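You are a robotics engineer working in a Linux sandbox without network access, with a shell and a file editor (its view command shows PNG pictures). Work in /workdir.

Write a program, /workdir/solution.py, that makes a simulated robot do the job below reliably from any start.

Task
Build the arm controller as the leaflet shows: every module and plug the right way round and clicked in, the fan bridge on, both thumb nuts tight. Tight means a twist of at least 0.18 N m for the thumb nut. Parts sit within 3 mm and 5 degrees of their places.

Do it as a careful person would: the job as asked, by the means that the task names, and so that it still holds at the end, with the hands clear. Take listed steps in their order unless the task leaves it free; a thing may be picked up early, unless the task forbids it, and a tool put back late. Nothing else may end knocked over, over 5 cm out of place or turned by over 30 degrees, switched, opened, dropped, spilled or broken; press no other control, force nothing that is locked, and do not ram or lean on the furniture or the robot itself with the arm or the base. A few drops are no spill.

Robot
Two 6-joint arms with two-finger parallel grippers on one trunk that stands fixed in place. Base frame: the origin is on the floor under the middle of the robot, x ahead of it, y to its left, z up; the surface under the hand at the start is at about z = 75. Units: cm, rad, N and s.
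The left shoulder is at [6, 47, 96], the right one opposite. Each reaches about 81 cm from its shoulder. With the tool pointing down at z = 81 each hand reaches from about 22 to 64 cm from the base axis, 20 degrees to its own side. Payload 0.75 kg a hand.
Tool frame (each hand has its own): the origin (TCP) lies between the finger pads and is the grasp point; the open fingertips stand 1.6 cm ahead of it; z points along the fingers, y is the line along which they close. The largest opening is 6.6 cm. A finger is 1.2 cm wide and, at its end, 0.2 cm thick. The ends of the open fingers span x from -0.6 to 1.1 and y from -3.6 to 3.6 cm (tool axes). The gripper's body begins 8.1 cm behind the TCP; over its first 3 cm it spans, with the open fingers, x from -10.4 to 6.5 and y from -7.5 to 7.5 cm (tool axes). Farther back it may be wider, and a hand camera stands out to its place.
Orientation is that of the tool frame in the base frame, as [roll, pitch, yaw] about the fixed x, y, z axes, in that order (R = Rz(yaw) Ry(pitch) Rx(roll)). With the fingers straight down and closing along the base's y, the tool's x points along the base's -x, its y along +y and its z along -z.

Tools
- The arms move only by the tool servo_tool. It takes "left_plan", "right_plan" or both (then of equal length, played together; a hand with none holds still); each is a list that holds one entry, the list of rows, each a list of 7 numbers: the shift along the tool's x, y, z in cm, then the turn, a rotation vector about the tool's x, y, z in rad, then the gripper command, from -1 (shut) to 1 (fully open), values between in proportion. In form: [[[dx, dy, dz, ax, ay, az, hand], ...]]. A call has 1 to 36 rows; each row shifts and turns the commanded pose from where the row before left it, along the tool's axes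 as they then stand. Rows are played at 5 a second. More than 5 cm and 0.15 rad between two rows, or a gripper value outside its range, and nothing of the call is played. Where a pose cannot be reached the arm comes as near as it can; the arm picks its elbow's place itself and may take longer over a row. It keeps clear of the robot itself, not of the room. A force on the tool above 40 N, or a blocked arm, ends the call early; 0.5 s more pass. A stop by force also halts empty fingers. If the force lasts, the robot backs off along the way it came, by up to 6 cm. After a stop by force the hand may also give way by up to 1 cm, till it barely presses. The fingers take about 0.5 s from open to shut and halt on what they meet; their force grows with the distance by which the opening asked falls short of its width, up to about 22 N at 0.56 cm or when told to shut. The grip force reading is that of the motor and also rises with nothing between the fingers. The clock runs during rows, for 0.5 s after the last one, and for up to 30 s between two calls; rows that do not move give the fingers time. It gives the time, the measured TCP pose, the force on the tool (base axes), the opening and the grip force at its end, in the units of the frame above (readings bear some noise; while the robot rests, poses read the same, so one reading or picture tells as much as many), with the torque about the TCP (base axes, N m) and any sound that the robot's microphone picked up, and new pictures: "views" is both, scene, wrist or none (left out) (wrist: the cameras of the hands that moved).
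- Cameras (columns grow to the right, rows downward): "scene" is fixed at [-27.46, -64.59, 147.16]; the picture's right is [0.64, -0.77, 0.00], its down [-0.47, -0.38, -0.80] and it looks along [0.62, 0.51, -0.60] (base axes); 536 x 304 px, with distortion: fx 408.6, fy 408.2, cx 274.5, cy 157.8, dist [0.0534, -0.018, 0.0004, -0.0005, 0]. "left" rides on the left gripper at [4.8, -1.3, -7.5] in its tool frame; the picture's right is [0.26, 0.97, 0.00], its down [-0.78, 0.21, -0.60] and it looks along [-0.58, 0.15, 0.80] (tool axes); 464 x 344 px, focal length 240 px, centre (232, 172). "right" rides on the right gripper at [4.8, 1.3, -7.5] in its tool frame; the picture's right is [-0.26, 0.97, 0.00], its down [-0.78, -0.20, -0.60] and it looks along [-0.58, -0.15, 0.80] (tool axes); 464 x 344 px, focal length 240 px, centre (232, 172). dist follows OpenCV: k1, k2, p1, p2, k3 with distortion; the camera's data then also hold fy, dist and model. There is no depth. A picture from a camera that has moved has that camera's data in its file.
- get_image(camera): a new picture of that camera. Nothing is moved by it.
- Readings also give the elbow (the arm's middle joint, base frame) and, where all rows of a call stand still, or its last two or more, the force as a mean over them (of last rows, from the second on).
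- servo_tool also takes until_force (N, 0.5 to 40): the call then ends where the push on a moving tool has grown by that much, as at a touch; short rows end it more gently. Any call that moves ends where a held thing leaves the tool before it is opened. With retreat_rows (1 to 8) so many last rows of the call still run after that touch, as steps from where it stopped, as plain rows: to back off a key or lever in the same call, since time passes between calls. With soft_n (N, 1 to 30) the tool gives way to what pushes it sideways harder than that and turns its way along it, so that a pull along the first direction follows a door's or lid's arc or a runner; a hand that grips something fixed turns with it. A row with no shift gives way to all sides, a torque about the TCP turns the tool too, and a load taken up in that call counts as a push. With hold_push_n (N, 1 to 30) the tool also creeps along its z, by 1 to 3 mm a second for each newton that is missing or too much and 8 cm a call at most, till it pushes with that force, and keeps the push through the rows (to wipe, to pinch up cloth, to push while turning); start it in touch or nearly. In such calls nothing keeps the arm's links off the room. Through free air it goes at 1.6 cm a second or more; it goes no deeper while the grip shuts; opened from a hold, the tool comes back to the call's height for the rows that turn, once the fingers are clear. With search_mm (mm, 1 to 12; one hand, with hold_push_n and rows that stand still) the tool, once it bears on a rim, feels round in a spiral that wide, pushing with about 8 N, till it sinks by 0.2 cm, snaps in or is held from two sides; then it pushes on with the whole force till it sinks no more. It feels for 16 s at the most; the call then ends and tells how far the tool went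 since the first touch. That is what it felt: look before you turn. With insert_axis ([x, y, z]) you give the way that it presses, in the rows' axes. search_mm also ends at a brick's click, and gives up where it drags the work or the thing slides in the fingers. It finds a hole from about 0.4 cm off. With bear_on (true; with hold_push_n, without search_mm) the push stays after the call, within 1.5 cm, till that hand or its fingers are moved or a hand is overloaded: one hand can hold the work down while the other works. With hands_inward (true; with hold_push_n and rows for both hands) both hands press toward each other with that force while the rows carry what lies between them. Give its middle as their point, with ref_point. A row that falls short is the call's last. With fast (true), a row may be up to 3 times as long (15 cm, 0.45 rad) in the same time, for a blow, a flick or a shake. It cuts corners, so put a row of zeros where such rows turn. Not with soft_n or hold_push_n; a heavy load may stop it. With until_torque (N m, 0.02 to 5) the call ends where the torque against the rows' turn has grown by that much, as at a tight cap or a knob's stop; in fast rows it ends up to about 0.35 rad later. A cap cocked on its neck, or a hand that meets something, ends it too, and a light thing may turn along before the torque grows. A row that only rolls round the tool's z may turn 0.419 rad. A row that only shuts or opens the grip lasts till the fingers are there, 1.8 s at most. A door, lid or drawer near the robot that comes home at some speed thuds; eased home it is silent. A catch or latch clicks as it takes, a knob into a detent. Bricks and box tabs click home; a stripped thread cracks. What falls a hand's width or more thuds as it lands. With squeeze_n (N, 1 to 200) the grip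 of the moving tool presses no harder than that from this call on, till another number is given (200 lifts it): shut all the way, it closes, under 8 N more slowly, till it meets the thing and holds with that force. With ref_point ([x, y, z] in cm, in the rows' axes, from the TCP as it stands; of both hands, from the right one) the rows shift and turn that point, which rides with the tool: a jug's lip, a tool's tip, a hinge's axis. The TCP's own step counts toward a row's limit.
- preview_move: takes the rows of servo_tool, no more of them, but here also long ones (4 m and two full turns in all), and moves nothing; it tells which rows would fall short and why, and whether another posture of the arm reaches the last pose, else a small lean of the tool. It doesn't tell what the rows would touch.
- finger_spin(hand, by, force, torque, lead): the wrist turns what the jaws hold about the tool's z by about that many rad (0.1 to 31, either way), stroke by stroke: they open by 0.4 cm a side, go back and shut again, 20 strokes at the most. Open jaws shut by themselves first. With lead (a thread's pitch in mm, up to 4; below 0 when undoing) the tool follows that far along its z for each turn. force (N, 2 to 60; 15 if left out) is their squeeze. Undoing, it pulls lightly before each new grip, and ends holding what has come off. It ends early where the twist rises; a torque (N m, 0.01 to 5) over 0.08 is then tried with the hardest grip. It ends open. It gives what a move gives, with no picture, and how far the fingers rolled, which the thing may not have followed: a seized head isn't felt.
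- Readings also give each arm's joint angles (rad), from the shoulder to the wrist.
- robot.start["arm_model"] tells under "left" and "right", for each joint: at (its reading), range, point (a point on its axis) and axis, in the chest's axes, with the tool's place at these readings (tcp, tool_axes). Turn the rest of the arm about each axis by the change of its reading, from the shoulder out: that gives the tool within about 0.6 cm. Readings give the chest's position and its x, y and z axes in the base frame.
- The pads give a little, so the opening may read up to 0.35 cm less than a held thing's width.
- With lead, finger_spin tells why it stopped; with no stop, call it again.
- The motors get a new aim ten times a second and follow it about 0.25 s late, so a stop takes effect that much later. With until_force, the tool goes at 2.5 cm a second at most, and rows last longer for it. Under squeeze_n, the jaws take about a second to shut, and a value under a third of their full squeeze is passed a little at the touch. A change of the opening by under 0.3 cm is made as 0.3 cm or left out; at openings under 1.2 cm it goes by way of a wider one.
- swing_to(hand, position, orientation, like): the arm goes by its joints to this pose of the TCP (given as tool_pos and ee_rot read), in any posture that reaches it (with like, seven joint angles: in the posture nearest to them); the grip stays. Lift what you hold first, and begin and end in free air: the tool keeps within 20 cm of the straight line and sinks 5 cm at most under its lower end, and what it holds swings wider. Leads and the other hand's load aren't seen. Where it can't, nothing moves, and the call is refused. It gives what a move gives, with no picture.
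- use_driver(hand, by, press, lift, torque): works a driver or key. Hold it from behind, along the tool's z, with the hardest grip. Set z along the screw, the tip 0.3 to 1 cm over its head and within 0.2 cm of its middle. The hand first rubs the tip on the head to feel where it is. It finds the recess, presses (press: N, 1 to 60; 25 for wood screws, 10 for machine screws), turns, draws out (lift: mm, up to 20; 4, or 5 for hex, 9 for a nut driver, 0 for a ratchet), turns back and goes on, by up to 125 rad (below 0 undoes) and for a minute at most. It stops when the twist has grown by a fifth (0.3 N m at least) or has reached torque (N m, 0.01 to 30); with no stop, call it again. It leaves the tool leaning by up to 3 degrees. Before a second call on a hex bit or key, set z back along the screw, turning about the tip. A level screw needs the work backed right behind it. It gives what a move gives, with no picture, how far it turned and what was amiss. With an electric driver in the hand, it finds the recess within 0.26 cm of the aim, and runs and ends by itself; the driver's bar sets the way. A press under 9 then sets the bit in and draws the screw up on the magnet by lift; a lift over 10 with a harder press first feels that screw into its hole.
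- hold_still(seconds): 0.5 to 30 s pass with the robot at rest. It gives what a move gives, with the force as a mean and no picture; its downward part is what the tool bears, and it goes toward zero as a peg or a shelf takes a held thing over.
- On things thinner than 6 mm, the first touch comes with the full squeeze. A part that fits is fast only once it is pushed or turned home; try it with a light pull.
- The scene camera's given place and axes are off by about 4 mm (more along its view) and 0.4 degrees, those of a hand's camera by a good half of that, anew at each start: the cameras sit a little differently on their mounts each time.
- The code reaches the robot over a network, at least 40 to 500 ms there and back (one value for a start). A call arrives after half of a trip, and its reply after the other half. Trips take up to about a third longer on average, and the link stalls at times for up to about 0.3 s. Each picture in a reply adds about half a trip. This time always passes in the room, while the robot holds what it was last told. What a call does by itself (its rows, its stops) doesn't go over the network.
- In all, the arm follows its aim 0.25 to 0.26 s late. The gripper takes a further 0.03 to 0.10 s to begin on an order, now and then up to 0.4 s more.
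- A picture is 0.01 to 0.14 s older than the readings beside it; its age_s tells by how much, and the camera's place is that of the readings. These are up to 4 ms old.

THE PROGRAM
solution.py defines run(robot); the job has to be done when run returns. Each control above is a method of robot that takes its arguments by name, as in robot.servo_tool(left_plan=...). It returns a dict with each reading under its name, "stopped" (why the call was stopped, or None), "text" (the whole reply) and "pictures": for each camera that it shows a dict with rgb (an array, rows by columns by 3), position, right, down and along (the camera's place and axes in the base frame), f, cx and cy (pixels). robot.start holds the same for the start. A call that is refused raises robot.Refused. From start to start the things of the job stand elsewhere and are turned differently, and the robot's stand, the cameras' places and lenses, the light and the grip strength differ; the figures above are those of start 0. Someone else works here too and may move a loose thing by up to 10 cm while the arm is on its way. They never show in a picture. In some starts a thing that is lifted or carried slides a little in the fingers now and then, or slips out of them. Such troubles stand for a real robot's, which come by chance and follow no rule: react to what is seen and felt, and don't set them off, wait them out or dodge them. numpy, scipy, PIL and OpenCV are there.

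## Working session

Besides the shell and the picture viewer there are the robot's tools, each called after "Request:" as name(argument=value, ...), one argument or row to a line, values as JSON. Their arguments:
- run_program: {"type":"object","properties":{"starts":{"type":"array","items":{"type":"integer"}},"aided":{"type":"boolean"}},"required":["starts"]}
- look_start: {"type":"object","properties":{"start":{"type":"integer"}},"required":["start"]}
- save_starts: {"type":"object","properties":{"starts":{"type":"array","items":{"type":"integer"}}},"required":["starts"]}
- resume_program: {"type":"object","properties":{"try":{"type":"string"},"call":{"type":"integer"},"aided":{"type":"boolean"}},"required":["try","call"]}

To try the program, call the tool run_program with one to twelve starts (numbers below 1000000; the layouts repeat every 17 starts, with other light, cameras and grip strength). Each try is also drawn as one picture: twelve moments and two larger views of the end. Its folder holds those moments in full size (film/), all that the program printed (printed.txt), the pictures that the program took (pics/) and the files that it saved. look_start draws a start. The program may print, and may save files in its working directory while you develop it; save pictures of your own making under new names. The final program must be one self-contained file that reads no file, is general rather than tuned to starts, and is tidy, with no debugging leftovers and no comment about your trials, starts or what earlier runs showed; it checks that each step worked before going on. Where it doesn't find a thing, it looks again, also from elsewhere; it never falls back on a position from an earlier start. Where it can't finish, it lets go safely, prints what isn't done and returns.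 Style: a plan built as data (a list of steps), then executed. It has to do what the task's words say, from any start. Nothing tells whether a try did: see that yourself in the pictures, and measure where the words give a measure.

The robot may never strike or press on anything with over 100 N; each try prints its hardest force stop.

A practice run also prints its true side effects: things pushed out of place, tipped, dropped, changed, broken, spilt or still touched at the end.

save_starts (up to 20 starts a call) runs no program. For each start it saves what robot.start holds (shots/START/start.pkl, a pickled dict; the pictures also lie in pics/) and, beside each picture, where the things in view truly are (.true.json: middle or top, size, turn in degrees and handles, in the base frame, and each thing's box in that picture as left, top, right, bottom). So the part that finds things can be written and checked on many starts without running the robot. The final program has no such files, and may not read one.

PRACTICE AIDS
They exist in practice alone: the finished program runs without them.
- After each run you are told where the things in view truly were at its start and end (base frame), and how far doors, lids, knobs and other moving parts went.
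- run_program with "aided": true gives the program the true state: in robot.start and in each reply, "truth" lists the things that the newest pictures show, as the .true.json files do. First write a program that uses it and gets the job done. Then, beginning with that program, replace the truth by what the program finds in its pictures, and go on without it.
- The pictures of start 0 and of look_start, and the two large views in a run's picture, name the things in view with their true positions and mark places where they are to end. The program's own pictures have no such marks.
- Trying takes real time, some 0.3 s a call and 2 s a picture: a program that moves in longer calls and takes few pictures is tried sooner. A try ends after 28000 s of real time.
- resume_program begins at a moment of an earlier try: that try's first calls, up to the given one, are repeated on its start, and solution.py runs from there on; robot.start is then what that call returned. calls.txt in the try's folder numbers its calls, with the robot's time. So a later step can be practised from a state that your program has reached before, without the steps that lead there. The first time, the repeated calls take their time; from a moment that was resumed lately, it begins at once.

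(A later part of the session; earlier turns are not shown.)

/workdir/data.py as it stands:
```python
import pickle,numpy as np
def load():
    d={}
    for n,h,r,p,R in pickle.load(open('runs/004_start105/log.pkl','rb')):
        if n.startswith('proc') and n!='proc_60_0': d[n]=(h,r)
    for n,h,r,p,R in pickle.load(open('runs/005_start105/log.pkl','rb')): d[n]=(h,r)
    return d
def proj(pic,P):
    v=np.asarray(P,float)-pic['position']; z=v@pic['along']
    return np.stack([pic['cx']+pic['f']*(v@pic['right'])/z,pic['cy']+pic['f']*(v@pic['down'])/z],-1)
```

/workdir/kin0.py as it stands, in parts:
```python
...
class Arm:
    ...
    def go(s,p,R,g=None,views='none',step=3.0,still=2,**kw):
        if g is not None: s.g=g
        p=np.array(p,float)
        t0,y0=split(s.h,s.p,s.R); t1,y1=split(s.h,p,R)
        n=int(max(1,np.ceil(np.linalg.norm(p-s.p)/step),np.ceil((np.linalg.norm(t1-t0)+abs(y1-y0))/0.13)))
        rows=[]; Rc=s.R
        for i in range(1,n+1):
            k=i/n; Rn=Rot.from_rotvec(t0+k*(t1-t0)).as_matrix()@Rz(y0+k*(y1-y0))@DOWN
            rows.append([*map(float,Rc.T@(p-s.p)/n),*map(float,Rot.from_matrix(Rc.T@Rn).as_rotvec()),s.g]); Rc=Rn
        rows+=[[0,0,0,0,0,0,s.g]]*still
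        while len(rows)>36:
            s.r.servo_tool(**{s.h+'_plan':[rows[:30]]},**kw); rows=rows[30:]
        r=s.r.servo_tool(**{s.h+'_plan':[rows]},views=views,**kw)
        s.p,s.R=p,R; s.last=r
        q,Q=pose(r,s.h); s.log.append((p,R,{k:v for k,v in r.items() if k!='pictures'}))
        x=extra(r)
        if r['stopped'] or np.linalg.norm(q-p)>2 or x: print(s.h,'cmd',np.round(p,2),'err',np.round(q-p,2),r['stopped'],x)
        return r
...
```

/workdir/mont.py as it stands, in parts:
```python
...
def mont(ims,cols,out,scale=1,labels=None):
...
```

View /workdir/v/a.png

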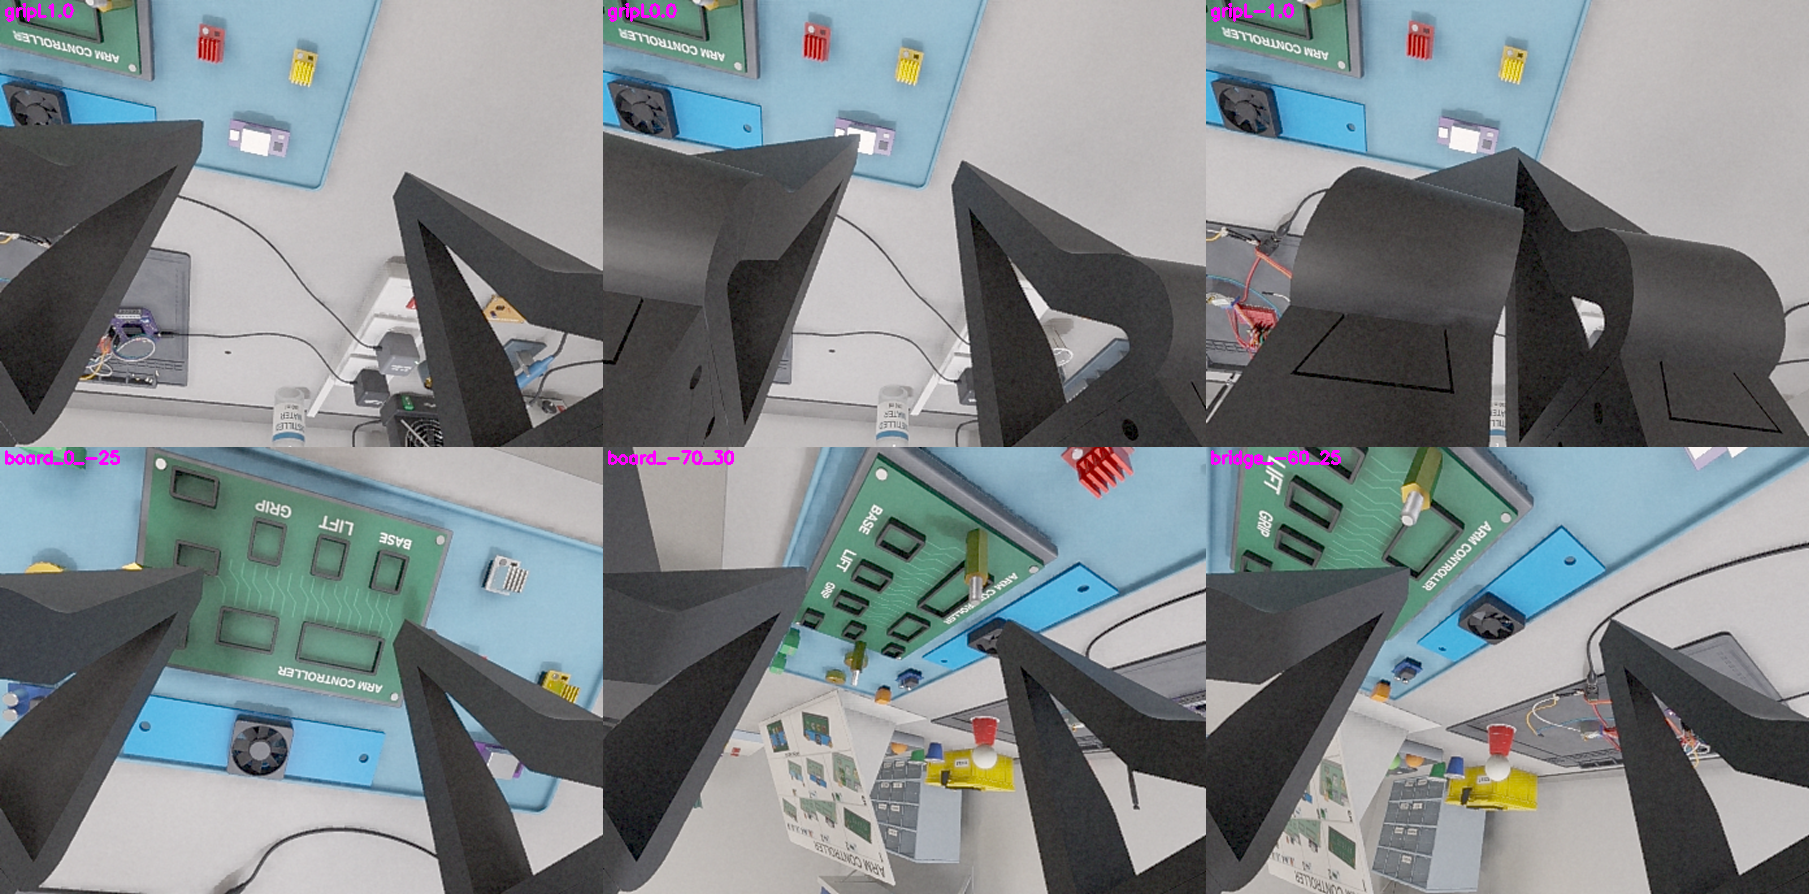

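```bash
cd /workdir; python3 - <<'E'
from data import *; from mont import *
d=load()
ims=[]
for n in ['board_0_-20','board_-120_0']:
    im=(255*(d[n][1]['pictures']['left']['rgb']/255.)**0.7).astype(np.uint8)
    im=cv2.resize(im[:260,40:440],None,fx=2.4,fy=2.4,interpolation=cv2.INTER_CUBIC)
    for u in range(40,440,20): cv2.putText(im,str(u),(int((u-40+.5)*2.4)-10,10),0,0.35,(255,0,0),1); cv2.line(im,(int((u-40+.5)*2.4),12),(int((u-40+.5)*2.4),20),(255,0,0))
    for v in range(20,260,20):
        cv2.putText(im,str(v),(0,int((v+.5)*2.4)+4),0,0.35,(255,0,0),1)
        for u in range(60,440,20): cv2.circle(im,(int((u-40+.5)*2.4),int((v+.5)*2.4)),1,(255,0,0),-1)
    ims.append(im)
mont(ims,2,'v/a.png')
E
```

```text
(no output)
```

View /workdir/v/a.png

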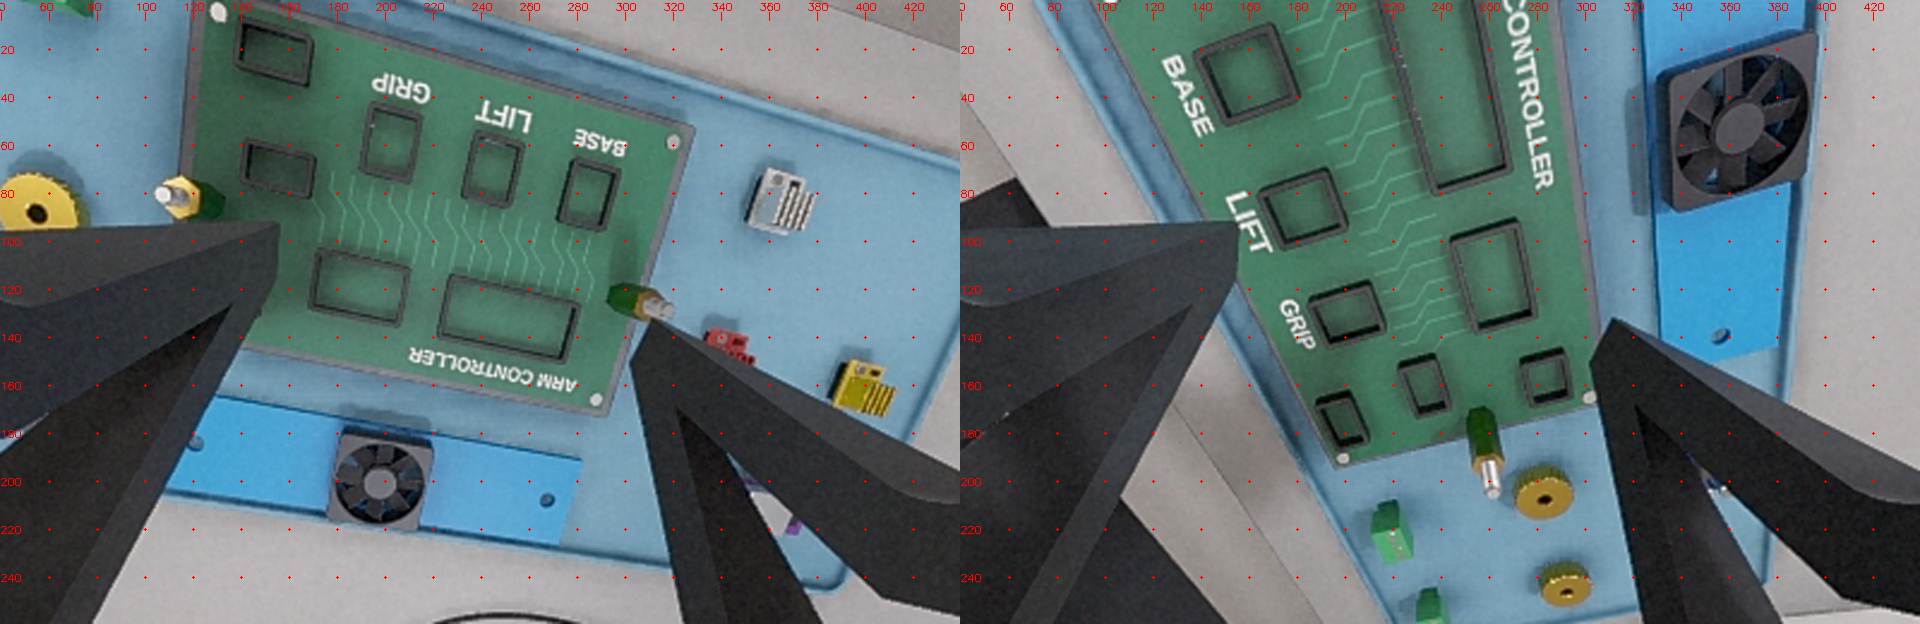

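```bash
cd /workdir; python3 - <<'E'
from data import *; from kin0 import *
from scipy.optimize import least_squares
np.set_printoptions(precision=2,suppress=True,linewidth=200)
d=load()
px=lambda X,Y:(40+(X%960)/2.4-.5,Y/2.4-.5)
def solve(n,pts):
    pic=d[n][1]['pictures']['left']; R0=np.stack([pic['right'],pic['down'],pic['along']],1); p0=pic['position']
    def cam(x): return p0+x[:3],Rot.from_rotvec(x[3:]).as_matrix()@R0
    def f(x):
        p,R=cam(x); v=(np.array([q for _,q in pts])-p)@R
        return np.r_[(239.7*v[:,:2]/v[:,2:]+[231.5,171.5]-[px(*a) for a,_ in pts]).ravel(),x[:3]/1,x[3:]/.1]
    s=least_squares(f,np.zeros(6)); print(s.x[:3],np.degrees(s.x[3:]),s.fun[:-6])
    return cam(s.x)
A=solve('board_0_-20',[((695,127),(26.7,14.2,76.3)),((607,415),(38.7,14.2,76.3)),((582,460),(41,14,75.7)),((561,546),(45.4,14,75.7)),((37,213),(35.2,-8.5,76.8)),((379,482),(43.2,5,77))])
Bc=solve('board_-120_0',[((1337,470),(26.7,-4.2,76.3)),((1544,499),(35.2,-8.5,76.8)),((1567,591),(35.2,-15.5,76.8)),((1739,125),(43.2,5,77)),((1772,349),(45.4,-4,75.7))])
def ray(C,X,Y):
    u,v=px(X,Y); r=C[1]@[(u-231.5)/239.7,(v-171.5)/239.7,1]; return r/np.linalg.norm(r)
def bp(C,X,Y,z): r=ray(C,X,Y); return C[0]+r*(z-C[0][2])/r[2]-[32.7,5,75.4]
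def tri(a,b):
    r1,r2=ray(A,*a),ray(Bc,*b); t=np.linalg.lstsq(np.c_[r1,-r2],Bc[0]-A[0],rcond=None)[0]
    return (A[0]+t[0]*r1+Bc[0]+t[1]*r2)/2-[32.7,5,75.4]
print('screw',tri((219,12),(1343,458)),'stud',tri((162,194),(1493,493)),'hole',tri((196,443),(1721,335)),'sock',tri((403,326),(1521,218)+() ),tri((309,306),(1481,333)),tri((417,114),(1309,300)))
for nm,P in dict(screw=[(219,12),(673,142),(596,399)],pcb=[(688,130),(604,408),(192,170)],text=[(576,393),(410,345),(580,377),(626,160),(574,128),(530,133),(476,99),(431,104),(372,72)]).items(): print(nm,[bp(A,*p,76.7)[:2] for p in P])
for nm,P in dict(proc=[(447,273),(581,302),(567,364),(436,337)],reg=[(315,247),(413,267),(403,326),(309,306)],base=[(571,156),(622,170),(606,233),(556,220)],lift=[(474,131),(525,143),(511,208),(461,195)],grip=[(369,101),(423,115),(413,184),(360,172)],p1=[(236,17),(315,37),(309,87),(233,66)],p2=[(244,139),(317,155),(311,199),(240,184)]).items():
    Q=np.array([bp(A,*p,77.2) for p in P]); print(nm,Q.mean(0),np.abs(Q-Q.mean(0)).mean(0)*2)
Q=np.array([bp(Bc,*p,77.2) for p in [(1520,355),(1564,347),(1574,394),(1530,404)]]); print('relay',Q.mean(0),np.abs(Q-Q.mean(0)).mean(0)*2)
print(bp(A,547,499,75.7),bp(A,196,443,75.7),bp(A,667,310,81.4))
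E
```

```text
[ 0.51 -0.04  0.08] [ 0.14  0.01 -1.39] [-0.3  -0.64 -0.18  0.97  0.73 -0.08 -0.95 -0.65  0.25 -0.3   0.37  0.83]
[-0.34 -0.47  0.4 ] [ 0.71 -1.72 -1.53] [-1.19 -0.66  0.34  0.29 -0.08  0.53 -0.07  1.66  0.92 -2.22]
screw [-5.07 -8.11  1.76] stud [ 0.81 -7.83  6.05] hole [10.44 -7.7   0.63] sock [ 3.69 -0.36  2.45] [ 2.55 -3.37  3.94] [-3.7  -1.27  1.59]
screw [array([-5.17, -8.25]), array([-5.14,  8.38]), array([5.21, 8.32])]
pcb [array([-5.68,  8.83]), array([5.53, 8.78]), array([-0.08, -8.63])]
text [array([5.12, 7.38]), array([4.51, 0.11]), array([4.42, 7.36]), array([-4.1 ,  6.77]), array([-4.68,  4.48]), array([-4.12,  2.9 ]), array([-4.73,  0.69]), array([-4.18, -0.85]), array([-4.67, -3.06])]
proc [2.67 3.69 1.8 ] [2.5  5.46 0.  ]
reg [ 2.64 -2.17  1.8 ] [2.21 3.61 0.  ]
base [-2.49  5.55  1.8 ] [2.29 2.04 0.  ]
lift [-2.5   1.78  1.8 ] [2.24 1.92 0.  ]
grip [-2.5  -1.97  1.8 ] [2.31 1.91 0.  ]
p1 [-4.32 -6.28  1.8 ] [1.49 2.52 0.  ]
p2 [-0.75 -5.65  1.8 ] [1.48 2.46 0.  ]
relay [ 3.63 -6.69  1.8 ] [1.65 2.23 0.  ]
[10.49  7.81  0.3 ] [10.53 -7.79  0.3 ] [0.92 7.84 6.  ]
```

```bash
mkdir -p /workdir/src; cd /workdir; cat > src/a_geom.py <<'E'
import numpy as np
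import cv2
from scipy import sparse
from scipy.spatial.transform import Rotation


# ---------------------------------------------------------------- poses (4 x 4, cm)

def frame(position=(0, 0, 0), axes=None):
    pose = np.eye(4)
    pose[:3, 3] = position
    if axes is not None:
        pose[:3, :3] = axes
    return pose


def turn(x=0.0, y=0.0, z=0.0):
    """Pose of a pure turn, given as a rotation vector."""
    return frame(axes=Rotation.from_rotvec([x, y, z]).as_matrix())


def shift(x=0.0, y=0.0, z=0.0):
    return frame((x, y, z))


def inverse(pose):
    return frame(-pose[:3, :3].T @ pose[:3, 3], pose[:3, :3].T)


def apply(pose, points):
    return np.asarray(points, float) @ pose[:3, :3].T + pose[:3, 3]


def to_vector(pose):
    return np.r_[pose[:3, 3], Rotation.from_matrix(pose[:3, :3]).as_rotvec()]


def from_vector(vector):
    return frame(vector[:3], Rotation.from_rotvec(vector[3:]).as_matrix())


def heading(pose):
    return float(np.arctan2(pose[1, 0] - pose[0, 1], pose[0, 0] + pose[1, 1]))


def wrap(angle):
    return (angle + np.pi) % (2 * np.pi) - np.pi


def norm(vector):
    return float(np.linalg.norm(vector))

E
cat > src/b_shape.py <<'E'

# ---------------------------------------------------------------- solids

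def prism(colour, ring, z0, z1):
    ring = np.asarray(ring, float)
    return colour, np.c_[ring, np.full(len(ring), z0)], np.c_[ring, np.full(len(ring), z1)]


def box(colour, x, y, size_x, size_y, z0, z1, bevel=0.0):
    a, b = size_x / 2, size_y / 2
    half = [(a, b - bevel), (a - bevel, b), (bevel - a, b), (-a, b - bevel)] if bevel else [(a, b), (-a, b)]
    return prism(colour, np.r_[half, -np.array(half)] + (x, y), z0, z1)


def cylinder(colour, x, y, radius, z0, z1, sides=16, phase=0.0):
    angles = phase + np.arange(sides) * 2 * np.pi / sides
    return prism(colour, np.c_[x + radius * np.cos(angles), y + radius * np.sin(angles)], z0, z1)


def walls(colour, x, y, size_x, size_y, thickness, z0, z1):
    """Four walls round an opening of the given size."""
    t = thickness
    return ([box(colour, x + s * (size_x + t) / 2, y, t, size_y + 2 * t, z0, z1) for s in (-1, 1)]
            + [box(colour, x, y + s * (size_y + t) / 2, size_x, t, z0, z1) for s in (-1, 1)])


class Shape:
    """Convex solids. Faces with one colour and one facing share a shade; colour None is not compared."""

    def __init__(self, solids):
        points, self.faces, normals, self.shade_of, shades = [], [], [], [], {}
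        for colour, low, high in solids:
            n, first = len(low), len(points)
            points += [*low, *high]
            rings = [n + np.arange(n), np.arange(n)[::-1]]
            if norm(high - low) > 0.05:
                rings += [np.array([i, (i + 1) % n, n + (i + 1) % n, n + i]) for i in range(n)]
            for ring in rings:
                corners = np.array([points[first + i] for i in ring])
                normal = np.cross(corners, np.roll(corners, -1, 0)).sum(0)
                normal /= norm(normal)
                level = abs(normal[2]) > 0.7
                facing = 'level' if level else round(np.arctan2(normal[1], normal[0]) * 4 / np.pi + 0.01) % 8
                self.faces.append(first + ring)
                normals.append(normal)
                self.shade_of.append(shades.setdefault((colour, facing), len(shades)) if colour else -1)
        self.points, self.normals = np.array(points), np.array(normals)
        self.anchors = np.array([ring[0] for ring in self.faces])
        self.shades = np.array([np.array(colour) * (1.0 if facing == 'level' else 0.7)
                                for colour, facing in shades]).reshape(-1, 3)

E
cat > src/d_vision.py <<'E'

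# ---------------------------------------------------------------- vision: draw the models, compare, correct

def blur(image, sigma):
    return cv2.GaussianBlur(image, (0, 0), sigma, borderType=cv2.BORDER_REPLICATE)


def grow(mask, radius):
    return cv2.dilate(mask.astype(np.uint8), np.ones((2 * radius + 1,) * 2, np.uint8)) > 0


def sample(image, pixels):
    pixels = np.ascontiguousarray(pixels[:, None], np.float32)
    return cv2.remap(image, pixels, None, cv2.INTER_CUBIC, borderMode=cv2.BORDER_REPLICATE)[:, 0]


class Body:
    def __init__(self, shape, pose):
        self.shape, self.pose = shape, pose


class View:
    """A picture of a hand camera with the pose that the camera is believed to have had."""

    def __init__(self, picture, pose):
        self.image = picture['rgb'].astype(np.float32)
        self.focal, self.centre = picture['f'], np.array([picture['cx'], picture['cy']]) - 0.5
        self.size = np.array(self.image.shape[1::-1])
        self.pose = pose

    def project(self, points):
        local = apply(inverse(self.pose), points)
        return self.focal * local[..., :2] / np.maximum(local[..., 2:], 0.5) + self.centre

    def rays(self, pixels):
        flat = (np.asarray(pixels, float) - self.centre) / self.focal
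        return np.concatenate([flat, np.ones_like(flat[..., :1])], -1) @ self.pose[:3, :3].T

    def on_plane(self, pixels, height):
        rays = self.rays(pixels)
        return self.pose[:3, 3] + rays * (height - self.pose[2, 3]) / np.minimum(rays[..., 2:], -1e-3)

    def window(self, bodies, margin):
        """The part of the picture round these bodies, as (low corner, high corner); None if out of sight."""
        pixels = np.vstack([self.project(apply(body.pose, body.shape.points)) for body in bodies])
        low = np.maximum(pixels.min(0) - margin, 0).astype(int)
        high = np.minimum(pixels.max(0) + margin, self.size).astype(int)
        return (low, high) if (high - low).min() > margin + 4 else None

    def crop(self, window):
        (u0, v0), (u1, v1) = window
        return self.image[v0:v1, u0:u1]


class Drawing:
    """The bodies as a view would show them in a window, finer than its pixels."""

    def __init__(self, view, bodies, window, fine=2):
        low, high = window
        self.window, self.fine = window, fine
        self.width, self.height = high - low
        xs, ys = (((np.arange(n * fine) + 0.5) / fine - 0.5 + low[i] - view.centre[i]).astype(np.float32)
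                  / np.float32(view.focal) for i, n in enumerate(high - low))
        near = np.zeros((len(ys), len(xs)), np.float32)
        label = np.zeros(near.shape, np.int16)
        shades, self.owners = [np.zeros((1, 3))], [None]
        for body in bodies:
            self._draw(body.shape, inverse(view.pose) @ body.pose, len(self.owners), xs, ys, near, label)
            shades.append(body.shape.shades)
            self.owners += [body] * len(body.shape.shades)
        self.shades = np.vstack(shades).astype(np.float32)
        count = self.width * self.height
        cells = label.reshape(self.height, fine, self.width, fine).transpose(0, 2, 1, 3).reshape(count, -1)
        self.cover = sparse.csr_matrix((np.full(cells.size, fine ** -2, np.float32), cells.ravel(),
                                        np.arange(count + 1) * fine ** 2), shape=(count, len(self.shades)))
        self.known = (cells.min(1) > 0).reshape(self.height, self.width)
        self.label, self.near = label[fine // 2::fine, fine // 2::fine], near[fine // 2::fine, fine // 2::fine]

    @staticmethod
    def _draw(shape, pose, first, xs, ys, near, label):
        points, normals = apply(pose, shape.points), shape.normals @ pose[:3, :3].T
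        offsets = (normals * points[shape.anchors]).sum(1)
        flat = points[:, :2] / np.maximum(points[:, 2:], 1e-3)
        columns, rows = np.searchsorted(xs, flat[:, 0]), np.searchsorted(ys, flat[:, 1])
        for face in np.flatnonzero(offsets < -1e-3):
            ring = shape.faces[face]
            c0, c1, r0, r1 = columns[ring].min(), columns[ring].max(), rows[ring].min(), rows[ring].max()
            if c0 == c1 or r0 == r1:
                continue
            x, y = xs[c0:c1], ys[r0:r1, None]
            p, q = points[ring].T, points[np.roll(ring, 1)].T
            a, b, c = p[1] * q[2] - p[2] * q[1], p[2] * q[0] - p[0] * q[2], p[0] * q[1] - p[1] * q[0]
            limits = (-(b * y + c) / np.where(a == 0, 1e-12, a)).astype(np.float32)
            inside = ((x >= limits[:, a >= 0].max(1, keepdims=True, initial=-9))
                      & (x <= limits[:, a < 0].min(1, keepdims=True, initial=9)))
            slope = (normals[face] / offsets[face]).astype(np.float32)
            nearness = slope[0] * x + (slope[1] * y + slope[2])
            inside &= nearness > near[r0:r1, c0:c1]
            np.copyto(near[r0:r1, c0:c1], nearness, where=inside)
            label[r0:r1, c0:c1][inside] = first + shape.shade_of[face] if shape.shade_of[face] >= 0 else 0

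    def mask(self, bodies):
        return np.array([any(owner is body for body in bodies) for owner in self.owners])[self.label]

    def paint(self, shades):
        return (self.cover @ shades).reshape(self.height, self.width, 3)

    def matched(self, image, softness, stiffness):
        """The drawing with the shades that best explain the image, held near the usual ones by stiffness."""
        usable = (~grow(~self.known, 2)).astype(np.float32)[..., None]
        areas = (self.cover.T @ usable.ravel())[:, None]
        gain = ((image * usable).sum((0, 1)) + 1) / ((self.paint(self.shades) * usable).sum((0, 1)) + 1)
        usual = self.shades * np.clip(gain, 0.5, 1.8).astype(np.float32)
        shades = usual.copy()
        for _ in range(8):
            rest = blur((image - blur(self.paint(shades), softness)) * usable, softness)
            shades += 1.4 * (self.cover.T @ rest.reshape(-1, 3) + stiffness * (usual - shades)) / (areas + stiffness)
        return blur(self.paint(shades), softness)


def edge_band(image, sigma):
    return blur(image, sigma) - blur(image, 2 * sigma + 1.5)


def align(view, bodies, movers, origin, spread, scales=(2.0, 1.2, 0.7, 0.7)):
    """Move the movers as one rigid thing so that their drawing lies on the picture.

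    The motion is counted along and about the axes of origin; spread is how far each of the six is
    expected to go (0 holds it). Returns the motion, its covariance and how well the edges agree (0 to 1).
    """
    spread, total = np.asarray(spread, float), np.zeros(6)
    starts = [body.pose for body in movers]
    motion, covariance, agreement = np.eye(4), np.diag(spread ** 2), 0.0
    for scale in scales:
        window = view.window(movers, int(6 + 4 * scale))
        if window is None:
            break
        drawing = Drawing(view, bodies, window, 2 if scale > 1 or np.prod(window[1] - window[0]) > 30000 else 3)
        image = view.crop(window)
        model = drawing.matched(image, SOFTNESS, 6.0 * scale ** 3)
        hidden = grow(~drawing.known, 2)
        model[hidden] = image[hidden]
        seen, wanted = edge_band(image, scale), edge_band(model, scale)
        slopes = np.stack([cv2.Scharr(wanted, -1, 1, 0), cv2.Scharr(wanted, -1, 0, 1)], -1) / 32
        strength = blur((slopes ** 2).sum((2, 3)), scale + 0.5)
        reach = int(1.5 + scale)
        kernel = np.ones((2 * reach + 1,) * 2, np.uint8)
        own = drawing.mask(movers)
        own_near = cv2.dilate(drawing.near * own, kernel)
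        chosen = ((own_near > cv2.dilate(drawing.near * ~own, kernel)) & ~grow(hidden, int(scale))
                  & (strength > (1.5 / scale) ** 2))
        chosen[:2], chosen[-2:], chosen[:, :2], chosen[:, -2:] = False, False, False, False
        rows, columns = np.nonzero(chosen)
        if len(rows) < 40:
            agreement = 0.0
            break
        stride = len(rows) // 12000 + 1
        rows, columns = rows[::stride], columns[::stride]
        pixels = np.c_[columns, rows] + window[0]
        points = view.pose[:3, 3] + view.rays(pixels) / own_near[rows, columns, None]
        points = apply(inverse(motion @ origin), points)

        def where(vector):
            return view.project(apply(origin @ from_vector(vector), points)) - window[0]

        here = where(total)
        flow = np.stack([(where(total + 1e-4 * step) - here) * 1e4 for step in np.eye(6)], -1) * spread
        noise = np.sqrt((1.5 / scale) ** 2 + (0.35 * scale) ** 2 * strength[rows, columns])[:, None]
        jacobian = (slopes[rows, columns] @ flow / noise[..., None]).reshape(-1, 6)
        wanted = wanted[rows, columns] / noise
        for _ in range(8):
            found = sample(seen, where(total)) / noise
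            errors = found - wanted
            weights = np.repeat(1 / (1 + (errors ** 2).sum(1) / 3), 3) * stride / (12 * scale)
            covariance = np.linalg.inv(jacobian.T @ (jacobian * weights[:, None]) + np.eye(6))
            total -= spread * (covariance @ (jacobian.T @ (weights * errors.ravel()) + total / (spread + 1e-12)))
        covariance = covariance * np.outer(spread, spread)
        found = np.clip(found, -4, 4)
        agreement = float((found * wanted).sum() / (norm(found) * norm(wanted) + 1e-9))
        motion = origin @ from_vector(total) @ inverse(origin)
        for body, start in zip(movers, starts):
            body.pose = motion @ start
    return motion, covariance, agreement


def slide(view, bodies, movers, reach, scale=1.2):
    """The shift in pixels, up to reach, at which the movers' drawing best matches the picture, and the match."""
    window = view.window(movers, 6)
    if window is None:
        return np.zeros(2), 0.0
    drawing = Drawing(view, bodies, window, 1)
    mask = (grow(drawing.mask(movers), 3) & ~grow(~drawing.known, 2)).astype(np.float32)
    if mask.sum() < 60:
        return np.zeros(2), 0.0
    known = drawing.known.astype(np.float32)[..., None]
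    model = drawing.paint(drawing.shades)
    model = np.where(known > 0, model, blur(model * known, 3) / (blur(known, 3)[..., None] + 1e-3))

    def band(image):
        root = np.sqrt(image + 8)
        return blur(root, scale) - blur(root, 4 * scale)

    (u0, v0), (u1, v1) = window
    area = np.pad(band(view.image), ((reach, reach), (reach, reach), (0, 0)))[v0:v1 + 2 * reach, u0:u1 + 2 * reach]
    model = band(model) * mask[..., None]
    energy = cv2.matchTemplate((area ** 2).sum(2), mask, cv2.TM_CCORR)
    match = cv2.matchTemplate(area, model, cv2.TM_CCORR) / np.sqrt((energy + 0.02 * mask.sum()) * (model ** 2).sum() + 1e-6)
    _, best, _, place = cv2.minMaxLoc(match)
    return np.array(place, float) - reach, best

E
cat > models_dev.py <<'E'
import numpy as np
for f in ('a_geom','b_shape','d_vision'): exec(open(f'/workdir/src/{f}.py').read())
SOFTNESS=0.7
BLACK,DARK,GREY,STEEL=(22,22,25),(48,48,52),(85,85,95),(175,175,178)
GREEN,TRAYC,BRASS=(42,100,68),(90,145,178),(150,125,35)
P=dict(
board=dict(zb=0.9,zp=1.3,zs=1.8,px=11.2,py=17.6,t=0.2,sx=5.15,sy=8.3,sr=0.28,studx=0.8,study=7.8,hexr=0.5,zh=4.5,studr=0.25,
  proc_x=2.65,proc_y=3.7,proc_a=2.0,proc_b=4.9,reg_x=2.65,reg_y=-2.2,reg_a=1.8,reg_b=3.1,relay_x=3.6,relay_y=-6.7,relay_a=1.2,relay_b=1.7,
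  drv_x=-2.5,drv_y0=5.55,drv_y1=1.8,drv_y2=-2.0,drv_a=1.85,drv_b=1.5,p1_x=-4.3,p1_y=-6.3,p2_x=-0.75,p2_y=-5.65,p_a=1.05,p_b=2.0),
proc=dict(fa=1.9,fb=4.6,zf=0.8,zp=0.96,sy=0,sa=1.9,sb=2.2,zt=1.9,ux=0,uy=-2.1,ua=0.9,ub=0.7,zu=1.25,cx=0.35,cy=1.85,ca=0.7,cb=0.7,zc=1.06,kx=-0.6,ky=1.9,ka=0.35,kb=0.5,zk=1.1,a=2.4,b=5.2),
reg=dict(fa=1.7,fb=2.9,zf=0.8,zp=0.96,iy=0.65,ia=1.3,ib=1.3,zi=1.75,cx=0.5,cy=-1.0,cr=0.37,zc=1.9,a=2.2,b=3.4),
relay=dict(fa=1.1,fb=1.6,zf=0.8,a=1.6,b=2.0,zt=2.4),
drv=dict(fa=1.7,fb=1.4,zf=0.8,zp=0.96,hx=0.3,ha=1.3,hb=1.4,zh=1.2,zt=2.2,ft=0.12,cx=-0.72,cy=0.4,ca=0.35,cb=0.4,zc=1.04,px=-0.72,py=-0.4,pr=0.22,zq=1.1,a=2.2,b=1.8),
plug=dict(fa=1.0,fb=1.9,zf=0.8,a=1.4,b=2.2,zt=2.2,sx=0.25,sp=0.5,sr=0.18,hz0=1.05,hz1=1.55,hw=0.32),
nut=dict(r=1.3,z0=0.4,zt=1.4,hr=0.28,cr=0.7),
bridge=dict(a=4.4,b=18.0,zp=0.3,hy=7.8,hr=0.3,fa=4.0,fb=4.0,zt=1.6,bev=0.25,hub=0.7,rr=1.85),
tray=dict(a=21.0,b=50.0,t=0.4,zr=0.6))
def m_board(zb,zp,zs,px,py,t,sx,sy,sr,studx,study,hexr,zh,studr,**k):
    S=[box(GREY,0,0,12,18.4,0.2,zb,0.15),box(GREEN,0,0,px,py,zp-0.16,zp)]
    S+=[cylinder(STEEL,i*sx,j*sy,sr,zp,zp+0.005,12) for i in(-1,1) for j in (-1,1)]
    for n in ('proc','reg','relay'): S+=walls(DARK,k[n+'_x'],k[n+'_y'],k[n+'_a'],k[n+'_b'],t,zp,zs)
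    for i in range(3): S+=walls(DARK,k['drv_x'],k['drv_y%d'%i],k['drv_a'],k['drv_b'],t,zp,zs)
    for n in ('p1','p2'): S+=walls(DARK,k[n+'_x'],k[n+'_y'],k['p_a'],k['p_b'],t,zp,zs)
    for j in (-1,1):
        S+=[cylinder((45,70+j,20),studx,j*study,hexr,zp,zh,6,np.pi/6),cylinder((150,125+j,35),studx,j*study,hexr,zh,zh+.005,6,np.pi/6),cylinder((150,150+j,150),studx,j*study,studr,zh,6.0,12)]
    S+=[box(None,4.8,3.75,0.6,7.3,zp,zp+.003)]+[box(None,-4.45,y,0.6,2.3,zp,zp+.003) for y in (5.6,1.8,-1.95)]
    return S
def m_proc(fa,fb,zf,zp,sy,sa,sb,zt,ux,uy,ua,ub,zu,cx,cy,ca,cb,zc,kx,ky,ka,kb,zk,a,b):
    return [box(BLACK,0,0,fa,fb,0,zf),box((90,45,125),0,0,a,b,zf,zp),box(STEEL,0,sy,sa,sb,zp,zt),box((176,176,178),ux,uy,ua,ub,zp,zu),box(DARK,cx,cy,ca,cb,zp,zc),box((180,175,170),kx,ky,ka,kb,zp,zk)]
def m_reg(fa,fb,zf,zp,iy,ia,ib,zi,cx,cy,cr,zc,a,b):
    return [box(BLACK,0,0,fa,fb,0,zf),box((35,55,130),0,0,a,b,zf,zp),box((65,65,70),0,iy,ia,ib,zp,zi,0.12)]+[cylinder(STEEL,s*cx,cy,cr,zp,zc) for s in(-1,1)]
def m_relay(fa,fb,zf,a,b,zt): return [box(BLACK,0,0,fa,fb,0,zf),box((225,135,40),0,0,a,b,zf,zt)]
def m_drv(fa,fb,zf,zp,hx,ha,hb,zh,zt,ft,cx,cy,ca,cb,zc,px,py,pr,zq,a,b,col=(185,150,35)):
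    c2=tuple(0.95*np.array(col)); c3=tuple(0.5*np.array(col))
    return [box(BLACK,0,0,fa,fb,0,zf),box(col,0,0,a,b,zf,zp),box(c3,hx,0,ha,hb,zp,zh),box(DARK,cx,cy,ca,cb,zp,zc),cylinder(STEEL,px,py,pr,zp,zq,12)]+[box(c2,hx,i*(hb-ft)/4,ha,ft,zh,zt) for i in range(-2,3)]
def m_plug(fa,fb,zf,a,b,zt,sx,sp,sr,hz0,hz1,hw):
    return [box((35,120,65),0,0,fa,fb,0,zf),box((60,165,95),0,0,a,b,zf,zt)]+[cylinder(STEEL,sx,(i-1.5)*sp,sr,zt,zt+.005,12) for i in range(4)]+[box(BLACK,-a/2,(i-1.5)*sp,0.02,hw,hz0,hz1) for i in range(4)]
def m_nut(r,z0,zt,hr,cr): return [cylinder((110,100,30),0,0,cr,0,z0),cylinder((175,150,45),0,0,r,z0,zt,32),cylinder(BLACK,0,0,hr,zt,zt+.005)]
def m_bridge(a,b,zp,hy,hr,fa,fb,zt,bev,hub,rr):
    return [box((30,135,215),0,0,a,b,0,zp),box(DARK,0,0,fa,fb,zp,zt,bev),cylinder((30,30,36),0,0,rr,zt,zt+.002,24),cylinder((70,70,76),0,0,hub,zt,zt+.004)]+[cylinder((35,75,110),0,s*hy,hr,zp,zp+.005) for s in(-1,1)]
def m_tray(a,b,t,zr): return [box(TRAYC,0,0,a-2*t,b-2*t,-0.01,0),box((165,162,165),0,0,a+5,b+5,-0.41,-0.4)]+walls((80,135,170),0,0,a-2*t,b-2*t,t,-0.4,zr)
def shape(n,**kw): return Shape(globals()['m_'+n](**{**P[n],**kw}))
def campose(pic): 
    R=np.stack([pic['right'],pic['down'],pic['along']],1); u,_,v=np.linalg.svd(R); return frame(pic['position'],u@v)
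def toolpose(r,h): return frame(r[h+'_tool_pos'],Rotation.from_euler('xyz',r[h+'_ee_rot']).as_matrix())
E
python3 - <<'E'
from data import *; from mont import *
d=load()
ims=[]
for n in ['gripL1.0','gripL0.0','gripL-0.5','gripR0.0']:
    h=d[n][0]
    im=(255*(d[n][1]['pictures'][h]['rgb']/255.)**0.5).astype(np.uint8)
    im=cv2.resize(im[80:],None,fx=2,fy=2,interpolation=cv2.INTER_CUBIC)
    ims.append(im)
mont(ims,2,'v/a.png')
E
```

```text
(no output)
```

View /workdir/v/a.png

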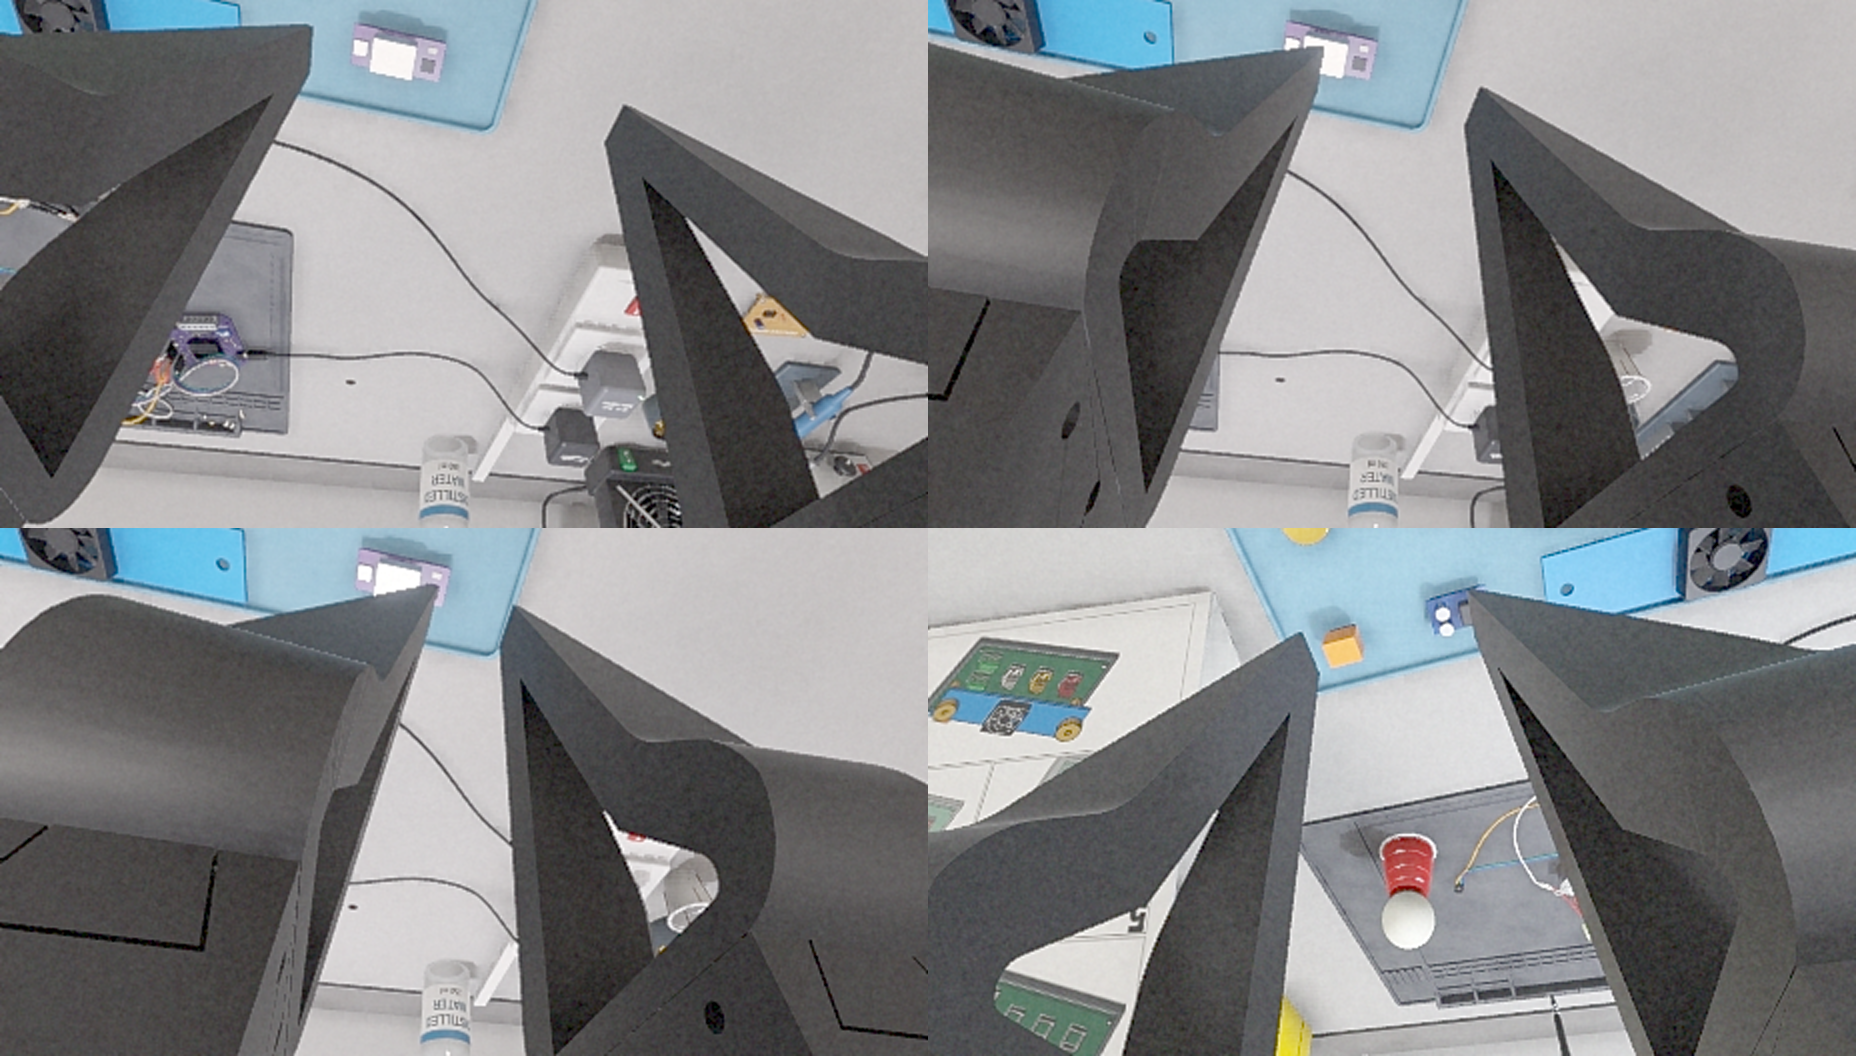

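```bash
cd /workdir; cat > fing.py <<'E'
from data import *; from models_dev import *; from mont import mont
from scipy.optimize import least_squares, minimize
np.set_printoptions(precision=2,suppress=True,linewidth=200)
d=load()
def mount(n):
    h,r=d[n]; return inverse(toolpose(r,h))@campose(r['pictures'][h])
def tri(obs):
    A=[];b=[]
    for n,side,X,Y in obs:
        h,r=d[n]; v=View(r['pictures'][h],mount(n)); ray=v.rays([(X%928)/2-.25,80+(Y%528)/2-.25]); ray/=norm(ray); o=v.pose[:3,3].copy()
        o[1]=o[1]*side-r[h+'_width']/2; ray[1]*=side
        M=np.eye(3)-np.outer(ray,ray); A.append(M); b.append(M@o)
    A=np.vstack(A);b=np.concatenate(b); x=np.linalg.lstsq(A,b,rcond=None)[0]; return x,np.abs(A@x-b).max()
a,b,c='gripL1.0','gripL0.0','gripL-0.5'
print('A-',tri([(a,-1,311,27),(b,-1,1322,47),(c,-1,433,586)]),'A+',tri([(a,1,625,105),(b,1,1481,88),(c,1,516,605)]))
print('B-',tri([(a,-1,310,70),(b,-1,1317,88)]),'B+',tri([(a,1,606,144),(b,1,1465,126),(c,1,501,641)]))
print('hole apex',tri([(a,1,644,178),(b,1,1492,158),(c,1,522,678)]),tri([(a,-1,272,96),(b,-1,1298,117)]))
print('kink',tri([(a,1,835,252),(b,1,1630,226),(c,1,640,740)]),tri([(a,-1,100,93),(b,-1,1218,135),(c,-1,381,678)]))
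print('hole base',tri([(a,-1,52,478),(b,-1,1145,492),(c,-1,302,1020)]),tri([(b,1,1540,527),(c,1,527,1050)]))
print('knuckle',tri([(b,1,1782,410),(c,1,750,932)]),tri([(b,-1,1082,312),(c,-1,300,860)]))
E
python3 fing.py
```

```text
A- (array([0.94, 0.01, 2.  ]), np.float64(0.014892535167527088)) A+ (array([1.  , 0.15, 1.87]), np.float64(0.01788927331011969))
B- (array([ 0.09, -0.06,  1.87]), np.float64(0.008556228601804827)) B+ (array([0.16, 0.05, 1.65]), np.float64(0.06210276895312772))
hole apex (array([0.42, 0.29, 0.02]), np.float64(0.015982073853938072)) (array([ 0.47,  0.08, -0.16]), np.float64(0.010866756333728467))
kink (array([ 2.04,  0.7 , -3.52]), np.float64(0.040373749449234886)) (array([ 2.15,  0.52, -3.64]), np.float64(0.019337507071676113))
hole base (array([-1.49,  0.63, -5.33]), np.float64(0.05306583480027616)) (array([-0.02, -0.11, -5.84]), np.float64(0.01799735163328986))
knuckle (array([ 2.28,  0.69, -5.79]), np.float64(0.032741318885206816)) (array([ 2.12,  0.72, -5.72]), np.float64(0.0019292825356891363))
```

```bash
cd /workdir; cat > fing.py <<'E'
from data import *; from models_dev import *; from mont import mont
from scipy.optimize import least_squares
from scipy import ndimage
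np.set_printoptions(precision=3,suppress=True,linewidth=200)
d=load()
def mount(h,r): return inverse(toolpose(r,h))@campose(r['pictures'][h])
# silhouette segments: tip edge, inner far edge, outer edge
def segs(x):
    A=np.array([x[0],0,x[1]]);B=np.array([x[2],0,x[3]]);C=np.array([x[4],x[5],-3.0]);E=np.array([x[6],x[7],-1.5]); A2=A+[0,x[8],0]
    return [(A,B,0.25,0.8,5),(B,C,0.08,0.9,24),(A2,E,0.08,0.9,24)],(A+B+C+E)/4
def measure(v,gray,P,inner,reach):
    uv=v.project(P); t=uv[-1]-uv[0]; t/=norm(t); n=np.array([-t[1],t[0]])
    if n@(v.project(inner)-uv[0])>0: n=-n
    s=np.arange(-reach,reach+.1,.25); pts=uv[:,None]+s[None,:,None]*n
    prof=sample(gray,pts.reshape(-1,2)).reshape(len(P),-1); g=np.gradient(prof,axis=1)*4
    ins=sample(gray,(pts-2*n).reshape(-1,2)).reshape(len(P),-1)
    sc=g*(ins<60); k=np.clip(sc.argmax(1),2,len(s)-3); i=np.arange(len(P))
    a,b,c=g[i,k-2],g[i,k],g[i,k+2]; off=s[k]+np.clip(0.25*(a-c)/(a-2*b+c-1e-6),-.5,.5)
    return uv+off[:,None]*n,n,sc[i,k]>12
def points(x,w):
    S,c=segs(x); out=[]
    for side in (-1,1):
        for a,b,t0,t1,n in S:
            f=lambda P:(P+[0,w/2,0])*[1,side,1]
            out.append((f(a+np.linspace(t0,t1,n)[:,None]*(b-a)),f(c)))
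    return out
items=[(h,r,('L' if h=='left' else 'R')) for n,(h,r) in d.items() if n.startswith('grip') and r[h+'_width']>1]
for s in list(range(17))+[20,37,54,71,88,122,139]:
    r=pickle.load(open(f'shots/{s}/start.pkl','rb'))
    items+=[(h,r,h+str(s)) for h in('left','right')]
cams=sorted(set(c for _,_,c in items)); x=np.r_[0.97,1.85,0.12,1.8,-0.7,0.35,1.6,1.5,0.15,np.zeros(3*len(cams))]
views=[View(r['pictures'][h],mount(h,r)) for h,r,c in items]; grays=[blur(v.image.mean(2),0.7) for v in views]; m0=[v.pose.copy() for v in views]
W=[{6.6:6.6,5.0:4.97,3.3:3.3,1.7:1.65,1.6:1.65}[round(r[h+'_width'],1)] for h,r,c in items]
def setcam(x):
    for v,m,(h,r,c) in zip(views,m0,items): k=9+3*cams.index(c); v.pose=shift(*x[k:k+3])@m
for reach in (22,16,10,6,3,2):
    setcam(x); obs=[[measure(v,g,P,c,reach) for P,c in points(x,w)] for v,g,w in zip(views,grays,W)]
    def f(x,parts=False):
        setcam(x); R=[[((v.project(P)-uv)@n)[ok] for (P,c),(uv,n,ok) in zip(points(x,w),o)] for v,o,w in zip(views,obs,W)]
        if parts: return R
        return np.r_[np.concatenate([np.concatenate(a) for a in R]),x[9:]/0.5]
    s=least_squares(f,x,loss='soft_l1',f_scale=0.5,max_nfev=6); x=s.x
    print(reach,x[:9],np.median(np.abs(s.fun)))
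off=x[9:].reshape(-1,3); print(off.mean(0),off.std(0),off[:2],np.abs(off).max(0))
print('left',off[2:26].mean(0),'right',off[26:].mean(0))
for R in f(x,True)[:10]: print([('%.2f/%.2f'%(np.median(a),a.std()) if len(a) else '') for a in R])
np.save('fing.npy',x)
for h in ('left','right'): print(h,np.mean([m for m,i in zip(m0,items) if i[0]==h],0))
E
time python3 fing.py
```

```text
22 [ 0.826  1.722 -0.027  1.713 -1.127  0.164  1.486  1.492  0.125] 1.1348989814277273
16 [ 0.879  1.551 -0.1    1.505 -1.479  0.326  1.493  1.511  0.167] 0.46758185985656586
10 [ 0.88   1.54  -0.103  1.493 -1.539  0.355  1.489  1.524  0.183] 0.37958192200749424
6 [ 0.874  1.534 -0.101  1.488 -1.58   0.376  1.483  1.538  0.199] 0.31133804841388973
3 [ 0.842  1.5   -0.105  1.514 -1.705  0.431  1.454  1.595  0.306] 0.19021294935452246
2 [ 0.817  1.492 -0.129  1.509 -1.737  0.435  1.423  1.597  0.303] 0.18840719770722353
[-0.008 -0.02  -0.007] [0.195 0.121 0.251] [[-0.189 -0.069 -0.298]
 [-0.131 -0.067  0.454]] [0.602 0.326 0.725]
left [ 0.011 -0.011 -0.043] right [-0.015 -0.024  0.022]
['-0.34/0.17', '-0.21/0.09', '-0.12/0.13', '-0.16/0.09', '-0.21/0.14', '-0.02/0.52']
['-0.09/0.16', '-0.28/0.19', '0.03/0.17', '-0.17/0.17', '0.06/0.18', '-0.48/0.18']
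['-0.02/0.12', '0.31/0.22', '-0.29/0.17', '0.35/0.14', '0.42/0.12', '-0.01/0.13']
['0.54/0.10', '0.51/0.10', '-0.15/0.22', '-0.38/0.12', '-0.08/0.21', '-0.15/0.09']
['-0.32/0.03', '-0.10/0.19', '0.04/0.13', '-0.28/0.04', '-0.13/0.11', '0.35/0.11']
['-0.08/0.09', '0.05/0.12', '0.14/0.14', '-0.08/0.09', '0.12/0.14', '-0.12/0.12']
['0.27/0.10', '0.42/0.21', '0.07/0.15', '0.84/0.18', '0.88/0.16', '0.13/0.54']
['-0.04/0.79', '-0.75/0.25', '1.06/0.16', '-0.53/0.09', '-0.39/0.17', '0.33/0.11']
['-1.94/0.00', '-0.00/0.13', '-0.17/0.12', '0.13/0.09', '-0.02/0.13', '0.11/0.10']
['-0.39/0.26', '0.11/0.22', '0.11/0.29', '-0.07/0.26', '-0.03/0.30', '0.03/0.69']
left [[ 0.256 -0.776 -0.577  4.773]
 [ 0.967  0.205  0.152 -1.25 ]
 [ 0.    -0.597  0.803 -7.528]
 [ 0.     0.     0.     1.   ]]
right [[-0.256 -0.776 -0.577  4.765]
 [ 0.967 -0.206 -0.153  1.266]
 [-0.    -0.597  0.802 -7.52 ]
 [ 0.     0.     0.     1.   ]]
real	0m38.010s
user	0m42.764s
sys	0m0.356s
```

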